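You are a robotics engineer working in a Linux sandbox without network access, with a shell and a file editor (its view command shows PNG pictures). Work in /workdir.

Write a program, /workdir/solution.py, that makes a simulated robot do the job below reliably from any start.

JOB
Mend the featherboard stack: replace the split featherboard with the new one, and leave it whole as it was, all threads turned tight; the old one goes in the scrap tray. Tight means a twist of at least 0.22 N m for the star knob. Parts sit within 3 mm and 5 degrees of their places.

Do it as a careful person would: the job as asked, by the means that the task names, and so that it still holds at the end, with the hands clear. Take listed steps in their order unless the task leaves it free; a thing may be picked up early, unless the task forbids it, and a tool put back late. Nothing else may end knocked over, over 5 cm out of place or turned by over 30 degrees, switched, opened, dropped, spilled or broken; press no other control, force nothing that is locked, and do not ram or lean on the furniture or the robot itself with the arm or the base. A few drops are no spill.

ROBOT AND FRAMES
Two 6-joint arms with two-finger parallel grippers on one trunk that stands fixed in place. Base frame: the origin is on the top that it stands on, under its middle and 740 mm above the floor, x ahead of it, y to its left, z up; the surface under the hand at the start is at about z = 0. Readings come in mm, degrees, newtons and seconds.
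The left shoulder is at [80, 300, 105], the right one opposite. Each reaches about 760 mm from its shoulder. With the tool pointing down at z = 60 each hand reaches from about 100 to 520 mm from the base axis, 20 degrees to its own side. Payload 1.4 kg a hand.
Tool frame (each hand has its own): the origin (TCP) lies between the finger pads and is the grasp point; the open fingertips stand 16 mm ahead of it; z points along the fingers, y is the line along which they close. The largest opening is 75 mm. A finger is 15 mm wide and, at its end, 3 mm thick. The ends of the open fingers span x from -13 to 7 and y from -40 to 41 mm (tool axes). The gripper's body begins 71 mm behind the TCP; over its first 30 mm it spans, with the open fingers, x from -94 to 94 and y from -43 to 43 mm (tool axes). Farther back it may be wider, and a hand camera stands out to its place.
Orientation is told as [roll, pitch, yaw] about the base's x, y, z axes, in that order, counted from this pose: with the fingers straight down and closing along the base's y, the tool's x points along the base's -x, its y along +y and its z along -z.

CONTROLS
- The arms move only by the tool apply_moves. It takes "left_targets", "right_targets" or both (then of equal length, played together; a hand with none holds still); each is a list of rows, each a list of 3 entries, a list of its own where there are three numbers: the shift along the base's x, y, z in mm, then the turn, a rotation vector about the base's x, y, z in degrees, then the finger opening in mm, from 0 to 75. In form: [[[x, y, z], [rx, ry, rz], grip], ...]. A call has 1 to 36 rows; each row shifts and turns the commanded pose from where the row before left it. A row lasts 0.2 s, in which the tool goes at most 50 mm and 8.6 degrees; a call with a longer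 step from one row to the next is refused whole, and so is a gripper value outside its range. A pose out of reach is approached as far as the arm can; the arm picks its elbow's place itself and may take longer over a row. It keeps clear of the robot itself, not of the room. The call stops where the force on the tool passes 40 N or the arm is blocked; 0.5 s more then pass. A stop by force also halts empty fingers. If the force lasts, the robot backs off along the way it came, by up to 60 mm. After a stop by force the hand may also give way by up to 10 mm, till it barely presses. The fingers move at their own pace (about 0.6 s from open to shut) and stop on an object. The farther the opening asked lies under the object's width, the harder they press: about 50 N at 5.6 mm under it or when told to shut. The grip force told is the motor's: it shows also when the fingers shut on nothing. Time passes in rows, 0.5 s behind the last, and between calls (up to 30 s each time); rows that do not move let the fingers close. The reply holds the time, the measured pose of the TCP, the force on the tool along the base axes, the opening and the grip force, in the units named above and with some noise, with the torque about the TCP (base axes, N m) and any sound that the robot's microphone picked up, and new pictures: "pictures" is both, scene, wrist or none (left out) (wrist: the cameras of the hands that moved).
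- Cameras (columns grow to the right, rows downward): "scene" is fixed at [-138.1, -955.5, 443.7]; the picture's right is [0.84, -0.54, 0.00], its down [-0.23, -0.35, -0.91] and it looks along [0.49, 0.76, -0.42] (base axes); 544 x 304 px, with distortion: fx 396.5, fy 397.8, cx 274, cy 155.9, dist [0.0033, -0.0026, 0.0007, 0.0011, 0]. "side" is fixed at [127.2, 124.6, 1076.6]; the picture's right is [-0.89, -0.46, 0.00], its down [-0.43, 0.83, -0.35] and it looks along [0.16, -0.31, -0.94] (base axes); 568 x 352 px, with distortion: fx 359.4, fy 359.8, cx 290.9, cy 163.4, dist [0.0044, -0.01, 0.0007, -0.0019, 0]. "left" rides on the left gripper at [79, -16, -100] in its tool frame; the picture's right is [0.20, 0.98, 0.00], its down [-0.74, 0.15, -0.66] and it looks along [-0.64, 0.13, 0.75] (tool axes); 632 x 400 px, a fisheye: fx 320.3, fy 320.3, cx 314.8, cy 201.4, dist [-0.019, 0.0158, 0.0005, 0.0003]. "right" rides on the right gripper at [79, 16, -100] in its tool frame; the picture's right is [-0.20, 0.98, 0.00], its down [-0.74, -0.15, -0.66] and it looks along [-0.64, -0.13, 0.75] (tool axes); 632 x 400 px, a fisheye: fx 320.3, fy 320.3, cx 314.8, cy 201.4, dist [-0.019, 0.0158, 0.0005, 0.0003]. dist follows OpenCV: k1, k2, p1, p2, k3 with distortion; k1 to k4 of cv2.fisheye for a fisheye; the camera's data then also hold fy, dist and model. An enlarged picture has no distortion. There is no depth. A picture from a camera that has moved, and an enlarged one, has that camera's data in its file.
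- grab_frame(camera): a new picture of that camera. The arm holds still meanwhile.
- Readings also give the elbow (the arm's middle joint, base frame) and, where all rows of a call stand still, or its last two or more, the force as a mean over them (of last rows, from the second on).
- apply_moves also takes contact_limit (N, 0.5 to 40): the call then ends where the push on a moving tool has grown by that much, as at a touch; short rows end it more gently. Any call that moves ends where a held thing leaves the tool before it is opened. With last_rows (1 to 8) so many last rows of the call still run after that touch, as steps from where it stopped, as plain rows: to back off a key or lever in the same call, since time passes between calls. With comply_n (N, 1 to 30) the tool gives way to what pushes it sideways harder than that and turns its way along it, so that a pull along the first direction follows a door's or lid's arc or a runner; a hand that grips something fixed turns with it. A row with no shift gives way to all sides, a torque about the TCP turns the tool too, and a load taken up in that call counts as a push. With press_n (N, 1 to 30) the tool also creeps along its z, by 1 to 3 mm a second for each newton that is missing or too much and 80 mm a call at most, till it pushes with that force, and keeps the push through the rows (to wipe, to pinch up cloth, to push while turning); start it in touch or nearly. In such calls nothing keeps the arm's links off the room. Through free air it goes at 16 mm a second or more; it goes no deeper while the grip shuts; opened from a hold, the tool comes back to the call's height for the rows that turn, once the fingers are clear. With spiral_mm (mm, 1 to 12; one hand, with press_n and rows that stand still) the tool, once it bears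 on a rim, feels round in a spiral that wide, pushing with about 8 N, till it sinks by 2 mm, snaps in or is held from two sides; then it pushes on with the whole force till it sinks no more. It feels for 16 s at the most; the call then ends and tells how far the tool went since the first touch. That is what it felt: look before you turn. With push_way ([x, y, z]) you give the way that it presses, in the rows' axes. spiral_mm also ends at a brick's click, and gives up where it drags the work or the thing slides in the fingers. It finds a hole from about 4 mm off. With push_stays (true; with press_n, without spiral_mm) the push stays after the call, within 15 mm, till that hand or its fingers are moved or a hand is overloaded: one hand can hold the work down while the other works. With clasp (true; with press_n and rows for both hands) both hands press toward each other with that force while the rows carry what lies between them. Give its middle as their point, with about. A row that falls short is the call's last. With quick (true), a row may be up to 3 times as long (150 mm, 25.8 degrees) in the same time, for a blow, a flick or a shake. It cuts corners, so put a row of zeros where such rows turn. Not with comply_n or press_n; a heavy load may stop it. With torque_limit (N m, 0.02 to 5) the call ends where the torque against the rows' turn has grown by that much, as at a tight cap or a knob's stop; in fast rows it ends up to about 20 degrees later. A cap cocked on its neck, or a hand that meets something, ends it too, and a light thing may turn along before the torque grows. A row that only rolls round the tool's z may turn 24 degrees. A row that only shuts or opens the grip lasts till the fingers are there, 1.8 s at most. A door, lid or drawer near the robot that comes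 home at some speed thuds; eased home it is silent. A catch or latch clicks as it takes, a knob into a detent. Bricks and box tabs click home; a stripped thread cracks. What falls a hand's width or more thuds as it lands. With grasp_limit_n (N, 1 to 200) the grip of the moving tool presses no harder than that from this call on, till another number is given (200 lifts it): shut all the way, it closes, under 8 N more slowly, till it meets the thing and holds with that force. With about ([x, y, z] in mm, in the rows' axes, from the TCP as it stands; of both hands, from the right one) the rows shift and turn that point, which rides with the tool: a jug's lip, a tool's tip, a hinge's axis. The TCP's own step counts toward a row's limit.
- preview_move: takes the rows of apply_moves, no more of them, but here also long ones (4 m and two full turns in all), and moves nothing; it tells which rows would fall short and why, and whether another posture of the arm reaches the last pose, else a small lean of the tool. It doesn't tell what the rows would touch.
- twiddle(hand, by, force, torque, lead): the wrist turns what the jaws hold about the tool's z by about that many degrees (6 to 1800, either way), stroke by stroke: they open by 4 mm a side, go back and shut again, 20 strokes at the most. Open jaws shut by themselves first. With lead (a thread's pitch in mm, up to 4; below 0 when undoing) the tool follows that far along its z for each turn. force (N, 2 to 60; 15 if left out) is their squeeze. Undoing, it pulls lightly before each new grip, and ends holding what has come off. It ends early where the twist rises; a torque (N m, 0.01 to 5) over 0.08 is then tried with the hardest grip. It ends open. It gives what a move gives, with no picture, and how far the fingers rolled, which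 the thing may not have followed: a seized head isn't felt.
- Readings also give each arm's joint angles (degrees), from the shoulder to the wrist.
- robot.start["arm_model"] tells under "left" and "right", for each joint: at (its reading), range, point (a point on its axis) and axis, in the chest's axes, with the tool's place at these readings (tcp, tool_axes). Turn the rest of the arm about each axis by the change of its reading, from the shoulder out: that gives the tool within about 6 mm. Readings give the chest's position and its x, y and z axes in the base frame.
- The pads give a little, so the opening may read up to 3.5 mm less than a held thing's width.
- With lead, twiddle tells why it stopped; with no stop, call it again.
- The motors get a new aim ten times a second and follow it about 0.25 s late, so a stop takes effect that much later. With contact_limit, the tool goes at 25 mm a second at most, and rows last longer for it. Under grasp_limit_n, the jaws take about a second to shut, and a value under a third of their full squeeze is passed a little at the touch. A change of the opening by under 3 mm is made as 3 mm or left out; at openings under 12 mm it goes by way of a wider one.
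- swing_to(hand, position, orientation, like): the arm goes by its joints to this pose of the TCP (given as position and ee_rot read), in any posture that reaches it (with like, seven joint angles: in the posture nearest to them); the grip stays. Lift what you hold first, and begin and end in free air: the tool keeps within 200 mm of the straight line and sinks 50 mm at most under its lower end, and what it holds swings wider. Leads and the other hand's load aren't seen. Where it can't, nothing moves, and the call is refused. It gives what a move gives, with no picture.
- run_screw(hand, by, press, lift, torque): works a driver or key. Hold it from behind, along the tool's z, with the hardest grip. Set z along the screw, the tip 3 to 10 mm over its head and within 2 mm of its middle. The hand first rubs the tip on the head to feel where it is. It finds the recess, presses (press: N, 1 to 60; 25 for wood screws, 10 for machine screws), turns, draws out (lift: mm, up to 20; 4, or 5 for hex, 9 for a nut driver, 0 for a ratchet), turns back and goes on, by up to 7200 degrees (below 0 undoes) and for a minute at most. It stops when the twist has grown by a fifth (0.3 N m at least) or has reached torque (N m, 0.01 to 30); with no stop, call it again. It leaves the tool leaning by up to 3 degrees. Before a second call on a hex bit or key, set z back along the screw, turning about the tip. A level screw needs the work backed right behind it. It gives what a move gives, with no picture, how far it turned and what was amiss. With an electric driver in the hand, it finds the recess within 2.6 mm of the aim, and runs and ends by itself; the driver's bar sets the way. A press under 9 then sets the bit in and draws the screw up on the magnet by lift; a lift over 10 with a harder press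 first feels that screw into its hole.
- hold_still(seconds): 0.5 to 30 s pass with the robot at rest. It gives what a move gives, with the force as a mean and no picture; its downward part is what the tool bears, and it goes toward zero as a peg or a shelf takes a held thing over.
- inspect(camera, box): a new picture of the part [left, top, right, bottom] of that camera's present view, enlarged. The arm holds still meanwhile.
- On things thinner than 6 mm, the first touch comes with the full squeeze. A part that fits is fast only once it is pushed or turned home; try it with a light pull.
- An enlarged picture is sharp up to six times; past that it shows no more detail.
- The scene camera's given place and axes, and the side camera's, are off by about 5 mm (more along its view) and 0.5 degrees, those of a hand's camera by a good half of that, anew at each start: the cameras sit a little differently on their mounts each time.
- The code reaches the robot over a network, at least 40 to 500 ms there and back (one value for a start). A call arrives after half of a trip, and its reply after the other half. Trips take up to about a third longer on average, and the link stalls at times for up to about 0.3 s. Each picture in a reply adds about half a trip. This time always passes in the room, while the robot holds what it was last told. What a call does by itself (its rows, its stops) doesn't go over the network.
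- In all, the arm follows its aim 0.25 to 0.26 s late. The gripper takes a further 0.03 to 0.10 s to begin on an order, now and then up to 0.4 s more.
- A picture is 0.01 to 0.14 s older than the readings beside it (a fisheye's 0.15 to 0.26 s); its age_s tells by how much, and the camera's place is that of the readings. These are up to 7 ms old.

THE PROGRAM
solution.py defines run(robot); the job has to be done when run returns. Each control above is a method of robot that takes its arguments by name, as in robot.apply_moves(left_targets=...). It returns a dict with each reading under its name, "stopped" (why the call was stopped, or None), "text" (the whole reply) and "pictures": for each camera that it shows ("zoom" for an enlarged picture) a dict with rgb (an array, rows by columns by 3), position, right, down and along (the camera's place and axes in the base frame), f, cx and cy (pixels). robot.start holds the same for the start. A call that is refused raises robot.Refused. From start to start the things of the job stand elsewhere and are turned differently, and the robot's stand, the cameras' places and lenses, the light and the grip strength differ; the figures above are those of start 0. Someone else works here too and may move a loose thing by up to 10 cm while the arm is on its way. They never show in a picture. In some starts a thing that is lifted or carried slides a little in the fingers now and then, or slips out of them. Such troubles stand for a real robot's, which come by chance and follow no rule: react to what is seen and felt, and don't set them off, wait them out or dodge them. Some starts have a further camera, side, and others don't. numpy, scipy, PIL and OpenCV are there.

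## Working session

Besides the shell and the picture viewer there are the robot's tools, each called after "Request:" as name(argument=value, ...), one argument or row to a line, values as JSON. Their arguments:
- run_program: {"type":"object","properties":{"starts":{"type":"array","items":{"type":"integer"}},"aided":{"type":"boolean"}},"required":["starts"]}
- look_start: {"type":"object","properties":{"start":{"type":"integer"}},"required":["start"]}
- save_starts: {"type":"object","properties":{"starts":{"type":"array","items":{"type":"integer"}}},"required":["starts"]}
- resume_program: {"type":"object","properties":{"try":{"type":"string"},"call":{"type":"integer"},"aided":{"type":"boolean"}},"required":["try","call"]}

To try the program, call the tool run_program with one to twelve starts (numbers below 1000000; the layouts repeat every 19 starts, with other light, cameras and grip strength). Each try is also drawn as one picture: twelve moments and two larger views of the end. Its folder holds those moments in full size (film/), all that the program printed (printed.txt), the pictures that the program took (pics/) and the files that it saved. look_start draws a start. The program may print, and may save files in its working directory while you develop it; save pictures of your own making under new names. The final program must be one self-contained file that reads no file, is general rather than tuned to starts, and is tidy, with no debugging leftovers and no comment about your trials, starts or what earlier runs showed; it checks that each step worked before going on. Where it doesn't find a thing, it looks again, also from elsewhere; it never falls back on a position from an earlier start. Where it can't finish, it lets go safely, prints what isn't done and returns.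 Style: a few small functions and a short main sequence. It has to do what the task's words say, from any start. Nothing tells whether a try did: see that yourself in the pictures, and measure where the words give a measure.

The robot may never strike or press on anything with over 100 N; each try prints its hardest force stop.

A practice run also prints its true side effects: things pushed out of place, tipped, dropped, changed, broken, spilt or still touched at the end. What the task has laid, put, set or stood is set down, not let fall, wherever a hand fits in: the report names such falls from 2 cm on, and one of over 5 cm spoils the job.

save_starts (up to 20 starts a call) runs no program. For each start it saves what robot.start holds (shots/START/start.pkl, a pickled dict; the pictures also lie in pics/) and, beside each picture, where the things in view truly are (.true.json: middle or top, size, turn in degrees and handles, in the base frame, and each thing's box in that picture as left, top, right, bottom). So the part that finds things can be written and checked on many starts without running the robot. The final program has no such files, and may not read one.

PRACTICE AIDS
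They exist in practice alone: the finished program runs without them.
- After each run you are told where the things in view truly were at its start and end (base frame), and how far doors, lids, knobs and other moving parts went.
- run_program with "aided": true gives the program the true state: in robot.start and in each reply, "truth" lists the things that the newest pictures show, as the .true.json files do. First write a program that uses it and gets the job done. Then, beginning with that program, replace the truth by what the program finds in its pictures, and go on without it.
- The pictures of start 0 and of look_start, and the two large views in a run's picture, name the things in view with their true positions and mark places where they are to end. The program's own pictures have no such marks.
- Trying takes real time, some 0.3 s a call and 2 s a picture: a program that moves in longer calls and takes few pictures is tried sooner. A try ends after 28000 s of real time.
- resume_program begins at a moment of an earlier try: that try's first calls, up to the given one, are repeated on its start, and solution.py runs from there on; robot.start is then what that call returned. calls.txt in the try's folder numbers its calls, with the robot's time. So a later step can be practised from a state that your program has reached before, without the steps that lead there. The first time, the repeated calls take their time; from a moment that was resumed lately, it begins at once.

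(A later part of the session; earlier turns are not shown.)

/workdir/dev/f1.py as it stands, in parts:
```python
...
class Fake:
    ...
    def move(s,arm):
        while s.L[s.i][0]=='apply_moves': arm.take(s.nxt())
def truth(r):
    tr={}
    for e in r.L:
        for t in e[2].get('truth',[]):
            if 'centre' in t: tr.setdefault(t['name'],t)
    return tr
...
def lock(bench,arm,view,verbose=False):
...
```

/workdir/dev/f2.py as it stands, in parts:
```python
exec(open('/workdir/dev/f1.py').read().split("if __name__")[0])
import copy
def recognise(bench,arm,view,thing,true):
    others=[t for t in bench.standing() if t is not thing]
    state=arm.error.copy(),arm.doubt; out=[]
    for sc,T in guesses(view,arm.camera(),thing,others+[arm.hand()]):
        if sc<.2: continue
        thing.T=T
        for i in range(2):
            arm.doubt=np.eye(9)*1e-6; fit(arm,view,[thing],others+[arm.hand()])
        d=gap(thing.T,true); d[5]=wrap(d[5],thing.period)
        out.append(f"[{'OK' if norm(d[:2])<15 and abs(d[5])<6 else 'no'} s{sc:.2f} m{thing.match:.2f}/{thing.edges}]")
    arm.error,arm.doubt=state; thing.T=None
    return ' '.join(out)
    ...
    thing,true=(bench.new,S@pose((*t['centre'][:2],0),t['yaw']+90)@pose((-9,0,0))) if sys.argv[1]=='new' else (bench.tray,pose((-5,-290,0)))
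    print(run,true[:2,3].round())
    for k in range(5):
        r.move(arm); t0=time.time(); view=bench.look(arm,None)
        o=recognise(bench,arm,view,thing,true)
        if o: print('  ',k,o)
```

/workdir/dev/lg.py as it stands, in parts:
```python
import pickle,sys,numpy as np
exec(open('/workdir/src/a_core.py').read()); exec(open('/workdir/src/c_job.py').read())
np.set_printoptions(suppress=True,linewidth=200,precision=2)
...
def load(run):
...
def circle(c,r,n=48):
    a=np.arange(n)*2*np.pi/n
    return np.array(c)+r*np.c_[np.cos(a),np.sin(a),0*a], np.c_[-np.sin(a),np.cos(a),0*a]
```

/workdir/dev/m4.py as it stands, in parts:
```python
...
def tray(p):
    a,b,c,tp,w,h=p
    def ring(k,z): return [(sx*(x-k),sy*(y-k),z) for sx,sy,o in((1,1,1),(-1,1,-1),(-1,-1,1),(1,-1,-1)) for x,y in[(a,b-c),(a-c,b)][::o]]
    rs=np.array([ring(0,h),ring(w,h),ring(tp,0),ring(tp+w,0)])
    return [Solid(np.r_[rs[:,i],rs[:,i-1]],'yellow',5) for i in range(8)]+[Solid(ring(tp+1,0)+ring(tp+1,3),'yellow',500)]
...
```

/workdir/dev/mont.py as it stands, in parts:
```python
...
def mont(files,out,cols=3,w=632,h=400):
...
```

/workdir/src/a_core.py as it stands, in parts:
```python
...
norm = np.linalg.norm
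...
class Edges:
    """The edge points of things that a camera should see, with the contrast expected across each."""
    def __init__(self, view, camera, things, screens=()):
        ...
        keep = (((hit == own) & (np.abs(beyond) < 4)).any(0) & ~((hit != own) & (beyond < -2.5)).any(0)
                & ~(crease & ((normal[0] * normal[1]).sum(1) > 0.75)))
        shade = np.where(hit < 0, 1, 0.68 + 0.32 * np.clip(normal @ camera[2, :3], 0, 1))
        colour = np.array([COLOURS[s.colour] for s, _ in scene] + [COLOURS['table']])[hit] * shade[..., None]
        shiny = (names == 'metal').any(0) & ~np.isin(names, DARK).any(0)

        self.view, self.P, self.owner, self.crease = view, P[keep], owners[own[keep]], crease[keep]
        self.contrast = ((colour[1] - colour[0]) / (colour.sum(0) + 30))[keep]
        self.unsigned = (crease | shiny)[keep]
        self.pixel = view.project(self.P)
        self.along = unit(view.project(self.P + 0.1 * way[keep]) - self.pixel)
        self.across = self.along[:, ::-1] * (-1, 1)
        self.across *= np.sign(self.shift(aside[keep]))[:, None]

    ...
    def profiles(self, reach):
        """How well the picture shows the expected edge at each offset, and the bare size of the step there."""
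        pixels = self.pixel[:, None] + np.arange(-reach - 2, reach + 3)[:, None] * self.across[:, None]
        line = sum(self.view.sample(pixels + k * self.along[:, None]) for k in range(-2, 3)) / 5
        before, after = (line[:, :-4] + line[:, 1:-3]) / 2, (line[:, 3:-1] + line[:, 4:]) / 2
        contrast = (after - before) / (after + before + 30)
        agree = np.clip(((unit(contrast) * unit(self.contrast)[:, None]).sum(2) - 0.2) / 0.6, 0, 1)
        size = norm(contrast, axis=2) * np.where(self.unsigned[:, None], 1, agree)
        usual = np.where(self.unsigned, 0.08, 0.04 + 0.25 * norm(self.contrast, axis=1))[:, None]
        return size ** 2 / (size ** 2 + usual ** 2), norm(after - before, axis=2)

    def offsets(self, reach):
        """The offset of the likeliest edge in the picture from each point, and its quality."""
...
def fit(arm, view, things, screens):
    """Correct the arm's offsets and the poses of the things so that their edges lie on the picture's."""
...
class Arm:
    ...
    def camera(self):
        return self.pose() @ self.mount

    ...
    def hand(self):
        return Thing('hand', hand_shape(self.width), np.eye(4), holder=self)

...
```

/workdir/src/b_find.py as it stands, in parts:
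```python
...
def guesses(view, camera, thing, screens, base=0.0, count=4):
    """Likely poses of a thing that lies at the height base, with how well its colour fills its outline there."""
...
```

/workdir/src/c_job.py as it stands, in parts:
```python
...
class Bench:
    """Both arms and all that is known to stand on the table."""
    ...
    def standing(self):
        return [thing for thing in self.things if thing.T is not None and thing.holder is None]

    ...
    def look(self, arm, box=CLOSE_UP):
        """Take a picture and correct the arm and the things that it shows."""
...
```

```bash
cd /workdir && cat > dev/f3.py <<'EOF'
exec(open('/workdir/dev/f1.py').read().split("if __name__")[0])
sys.path.insert(0,'dev'); from mont import mont
def draw(arm,view,things,screens,z=4):
    e=Edges(view,arm.camera(),things,screens)
    im=cv2.resize(view.image[...,::-1].astype(np.uint8),None,fx=z,fy=z,interpolation=cv2.INTER_CUBIC)
    r,v=e.offsets(3)
    for i,u in enumerate(e.pixel):
        c=(0,255,0) if v[i]>.35 and abs(r[i])<1.6 else (255,0,255) if v[i]>.35 else (0,255,255)
        if e.crease[i]: c=(255,128,0)
        cv2.circle(im,tuple(np.int32(((u+.5)*z-.5)*16)),28,c,-1,cv2.LINE_AA,4)
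    a=np.maximum((e.pixel.min(0)*z-40).astype(int),0); b=(e.pixel.max(0)*z+40).astype(int)
    return im[a[1]:b[1],a[0]:b[0]]
ims=[]
for run,k,what in (('015_start100',2,'new'),('015_start104',2,'new'),('015_start97',1,'new'),('016_start109',2,'new'),('015_start100',3,'tray'),('015_start97',4,'tray')):
    run='runs/'+run
    r=Fake(run); bench=Bench(r); arm=bench.right; tr=truth(r); bench.tray.period=180
    arm.base,arm.error,arm.doubt,arm.mount,arm.last_look,r.i,Ts=pickle.load(open(run+'/lock.pkl','rb'))
    for t,T in zip(bench.things,Ts): t.T=T
    for j in range(k+1):
        r.move(arm); view=bench.look(arm,None)
    thing=getattr(bench,what); others=bench.standing()
    thing.T=guesses(view,arm.camera(),thing,others+[arm.hand()])[0][1]
    for i in range(3):
        arm.doubt=np.eye(9)*1e-6; fit(arm,view,[thing],others+[arm.hand()])
    print(thing.match,thing.edges,thing.T[:2,3])
    ims.append(draw(arm,view,[thing],others+[arm.hand()]))
mont(ims,'v/a.png',2,800,520)
EOF
python3 dev/f3.py
```

```text
0.5941176470588235 170 [-103.99  215.41]
0.6203208556149733 187 [-62.88 186.57]
0.6046511627906976 172 [-120.03   53.22]
0.5602094240837696 191 [-81.35 220.52]
0.8173076923076923 104 [  -2.82 -289.65]
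0.4666666666666667 45 [  -7.09 -292.8 ]
```

View /workdir/v/a.png

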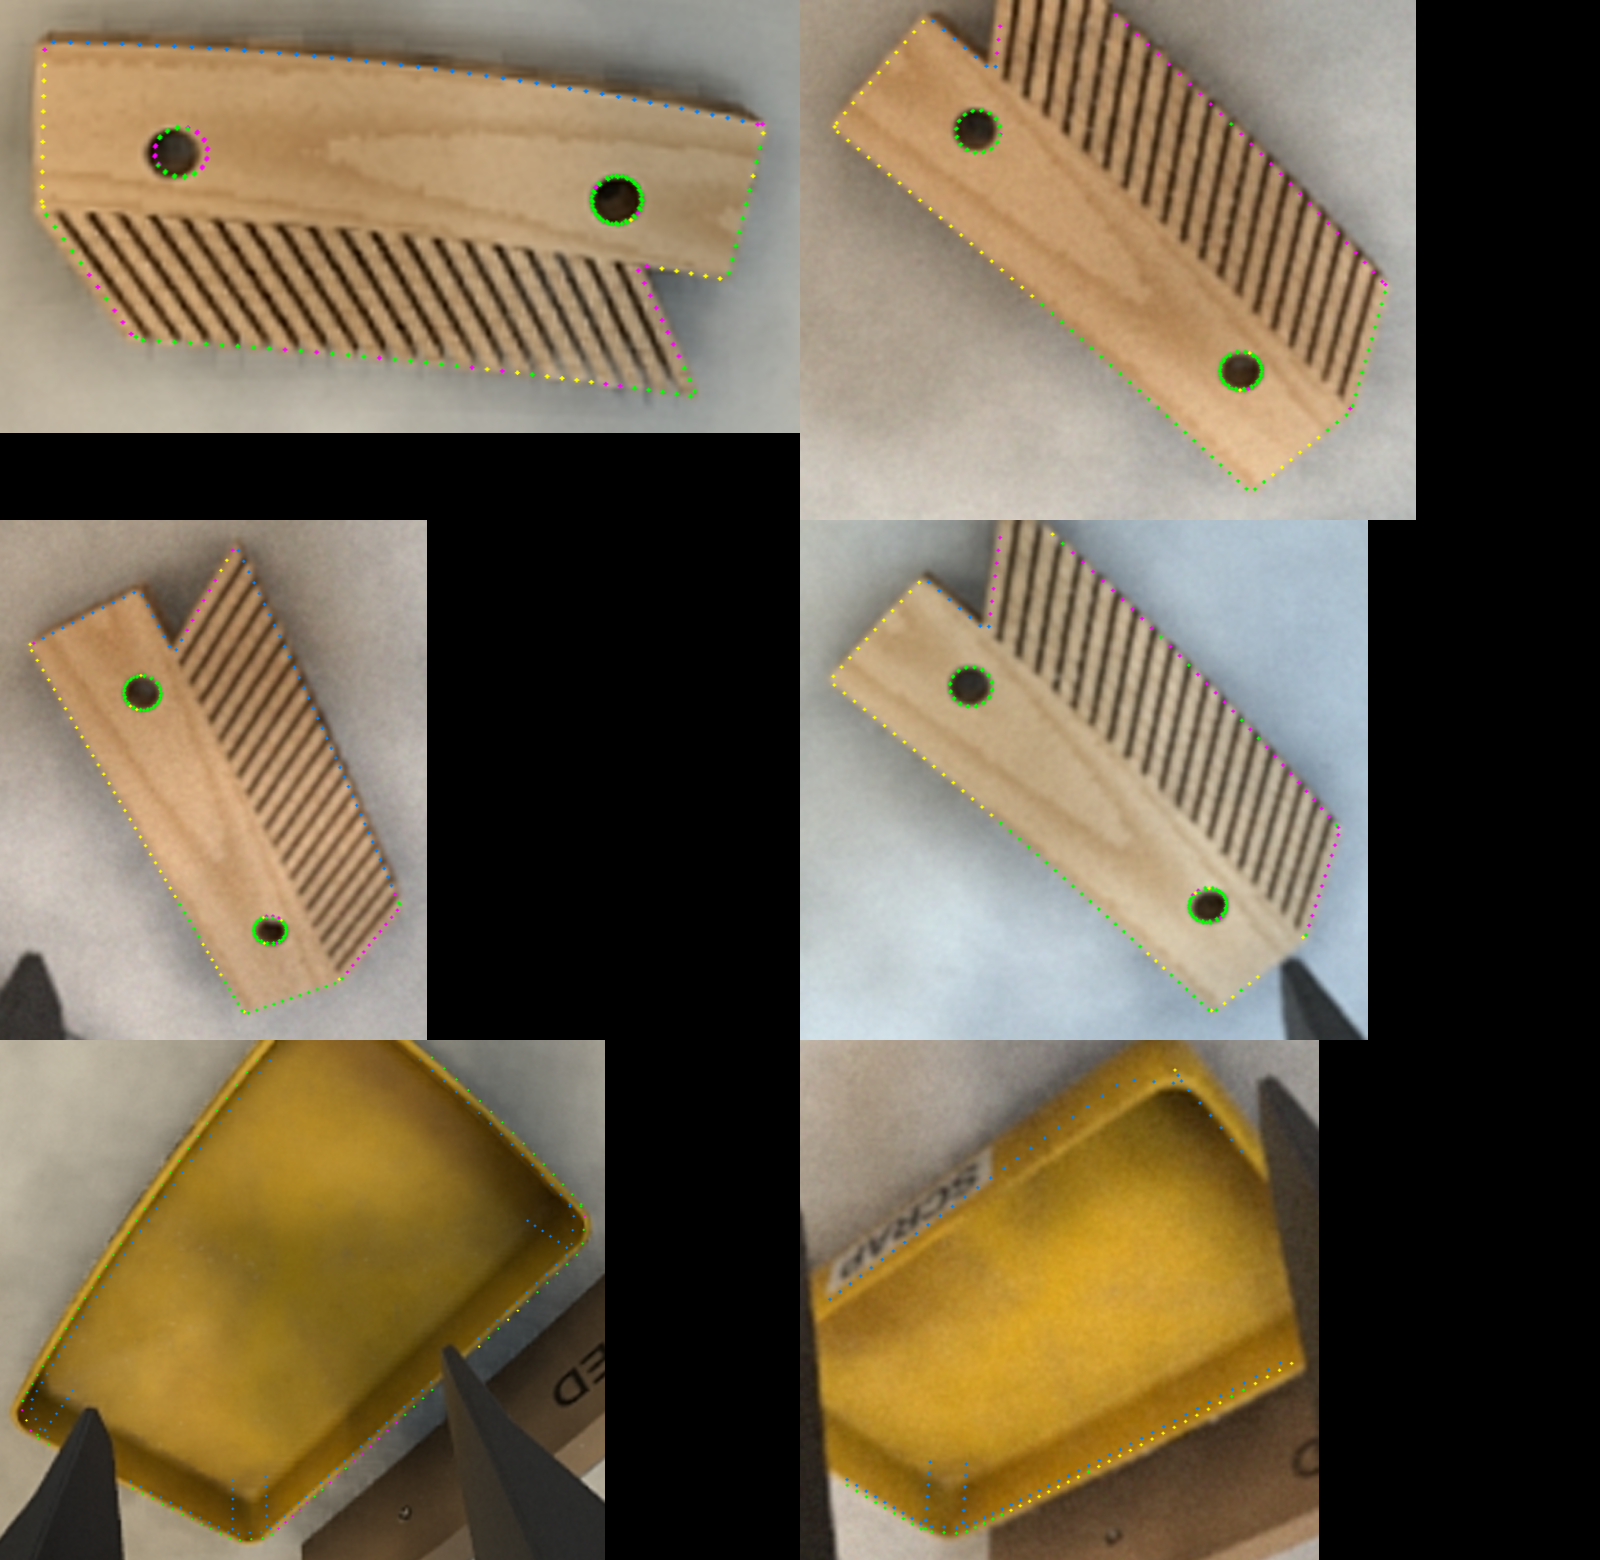

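```bash
cd /workdir && python3 - <<'EOF'
s=open('src/a_core.py').read()
s=s.replace("""        contrast = (after - before) / (after + before + 30)
        agree""","""        contrast = (after - before) / (after + before + 30)
        contrast -= self.shading[:, None] * contrast.mean(2, keepdims=True)
        agree""")
s=s.replace("""        self.unsigned = (crease | shiny)[keep]
""","""        self.unsigned = (crease | shiny)[keep]
        self.shading = 0.75 * ((self.contrast.std(1) > 0.05) & ~self.unsigned)[:, None]  # hue outweighs shadows
        self.contrast -= self.shading * self.contrast.mean(1, keepdims=True)
""")
open('src/a_core.py','w').write(s)
s=open('dev/f2.py').read()
s=s.replace("out.append(f\"[{'OK'","RES.append((norm(d[:2])<15 and abs(d[5])<6,sc,thing.match,thing.edges,run)); out.append(f\"[{'OK'").replace("import copy","RES=[]").replace("        if o: print('  ',k,o)\n","").replace("    print(run,true[:2,3].round())\n","")
s+='''
ok=sorted((round(r[2],2),int(r[3])) for r in RES if r[0]); no=sorted((round(r[2],2),int(r[3])) for r in RES if not r[0])
f=lambda L:' '.join(f'{a:.2f}/{b}' for a,b in L)
print('OK',f(ok)); print('NO',f(no[-14:]))
'''
open('dev/f2.py','w').write(s)
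EOF
(python3 dev/f2.py new 0 1 > /tmp/a.txt &  python3 dev/f2.py tray 0 1 > /tmp/b.txt; wait; cat /tmp/a.txt /tmp/b.txt); python3 dev/f1.py | cut -c1-200 | awk '{print $1,$(NF-10),$(NF-9)}' | tr '\n' ';'
```

```text
OK 0.70/156 0.72/170 0.74/181 0.77/191 0.78/216 0.79/149 0.81/187 0.81/202 0.82/186 0.83/168 0.83/172 0.83/177 0.84/188 0.84/210 0.85/133 0.85/165 0.85/170 0.87/95 0.87/178 0.87/208 0.88/145 0.88/217 0.88/217 0.89/133 0.89/198 0.89/208 0.89/216 0.89/216 0.90/175 0.90/208 0.90/210 0.91/224 0.92/224 0.93/155 0.93/161 0.93/174 0.93/180 0.93/180 0.93/192 0.93/195 0.94/171 0.95/195 0.95/204 0.95/204 0.95/207 0.95/209 0.96/165 0.96/203 0.96/214 0.97/118 0.97/145
NO 0.45/103 0.45/173 0.45/180 0.45/208 0.46/168 0.46/216 0.47/214 0.47/219 0.48/220 0.49/157 0.49/195 0.49/224 0.51/164 0.51/214
OK 0.18/34 0.29/102 0.32/111 0.39/38 0.40/40 0.42/26 0.46/56 0.46/76 0.49/59 0.50/36 0.52/52 0.54/56 0.59/117 0.61/101 0.61/121 0.63/30 0.63/30 0.65/84 0.65/91 0.66/70 0.66/115 0.66/122 0.67/102 0.68/104 0.68/104 0.68/113 0.68/115 0.68/117 0.69/113 0.69/118 0.70/103 0.70/105 0.70/115 0.70/123 0.71/110 0.71/112 0.71/136 0.72/136 0.73/126 0.74/114 0.75/57 0.75/102 0.75/148 0.76/105 0.76/107 0.76/113 0.76/136 0.77/30 0.77/101 0.77/106 0.77/115 0.78/50 0.78/91 0.78/126 0.79/87 0.79/106 0.79/120 0.79/131 0.80/110 0.80/138 0.82/62 0.82/111 0.82/118 0.83/112 0.83/121 0.84/110 0.84/138 0.85/131 0.86/115 0.86/127 0.86/136 0.87/98 0.87/109 0.87/116 0.88/105 0.89/103 0.90/105 0.90/134 0.91/106
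NO 0.25/138 0.27/51 0.31/112 0.31/143 0.31/143 0.33/139 0.33/147 0.38/50 0.40/108 0.41/78 0.41/124 0.44/50 0.45/116 0.50/20
015_start100 0.91 [;015_start101 0.94 [;015_start102 2.9 0.89;015_start103 0.89 [;015_start104 3.0 0.91;015_start105 0.9 [;015_start106 3.2 0.91;015_start95 0.89 [;015_start96 0.91 [;015_start97 3.4 0.89;015_start98 2.5 0.9;015_start99 0.91 [;016_start107 0.9 [;016_start108 3.1 0.9;016_start109 0.91 [;016_start110 4.2 0.91;016_start111 0.9 [;016_start112 0.89 [;016_start113 0.91 [;016_start6 0.86 [;
```

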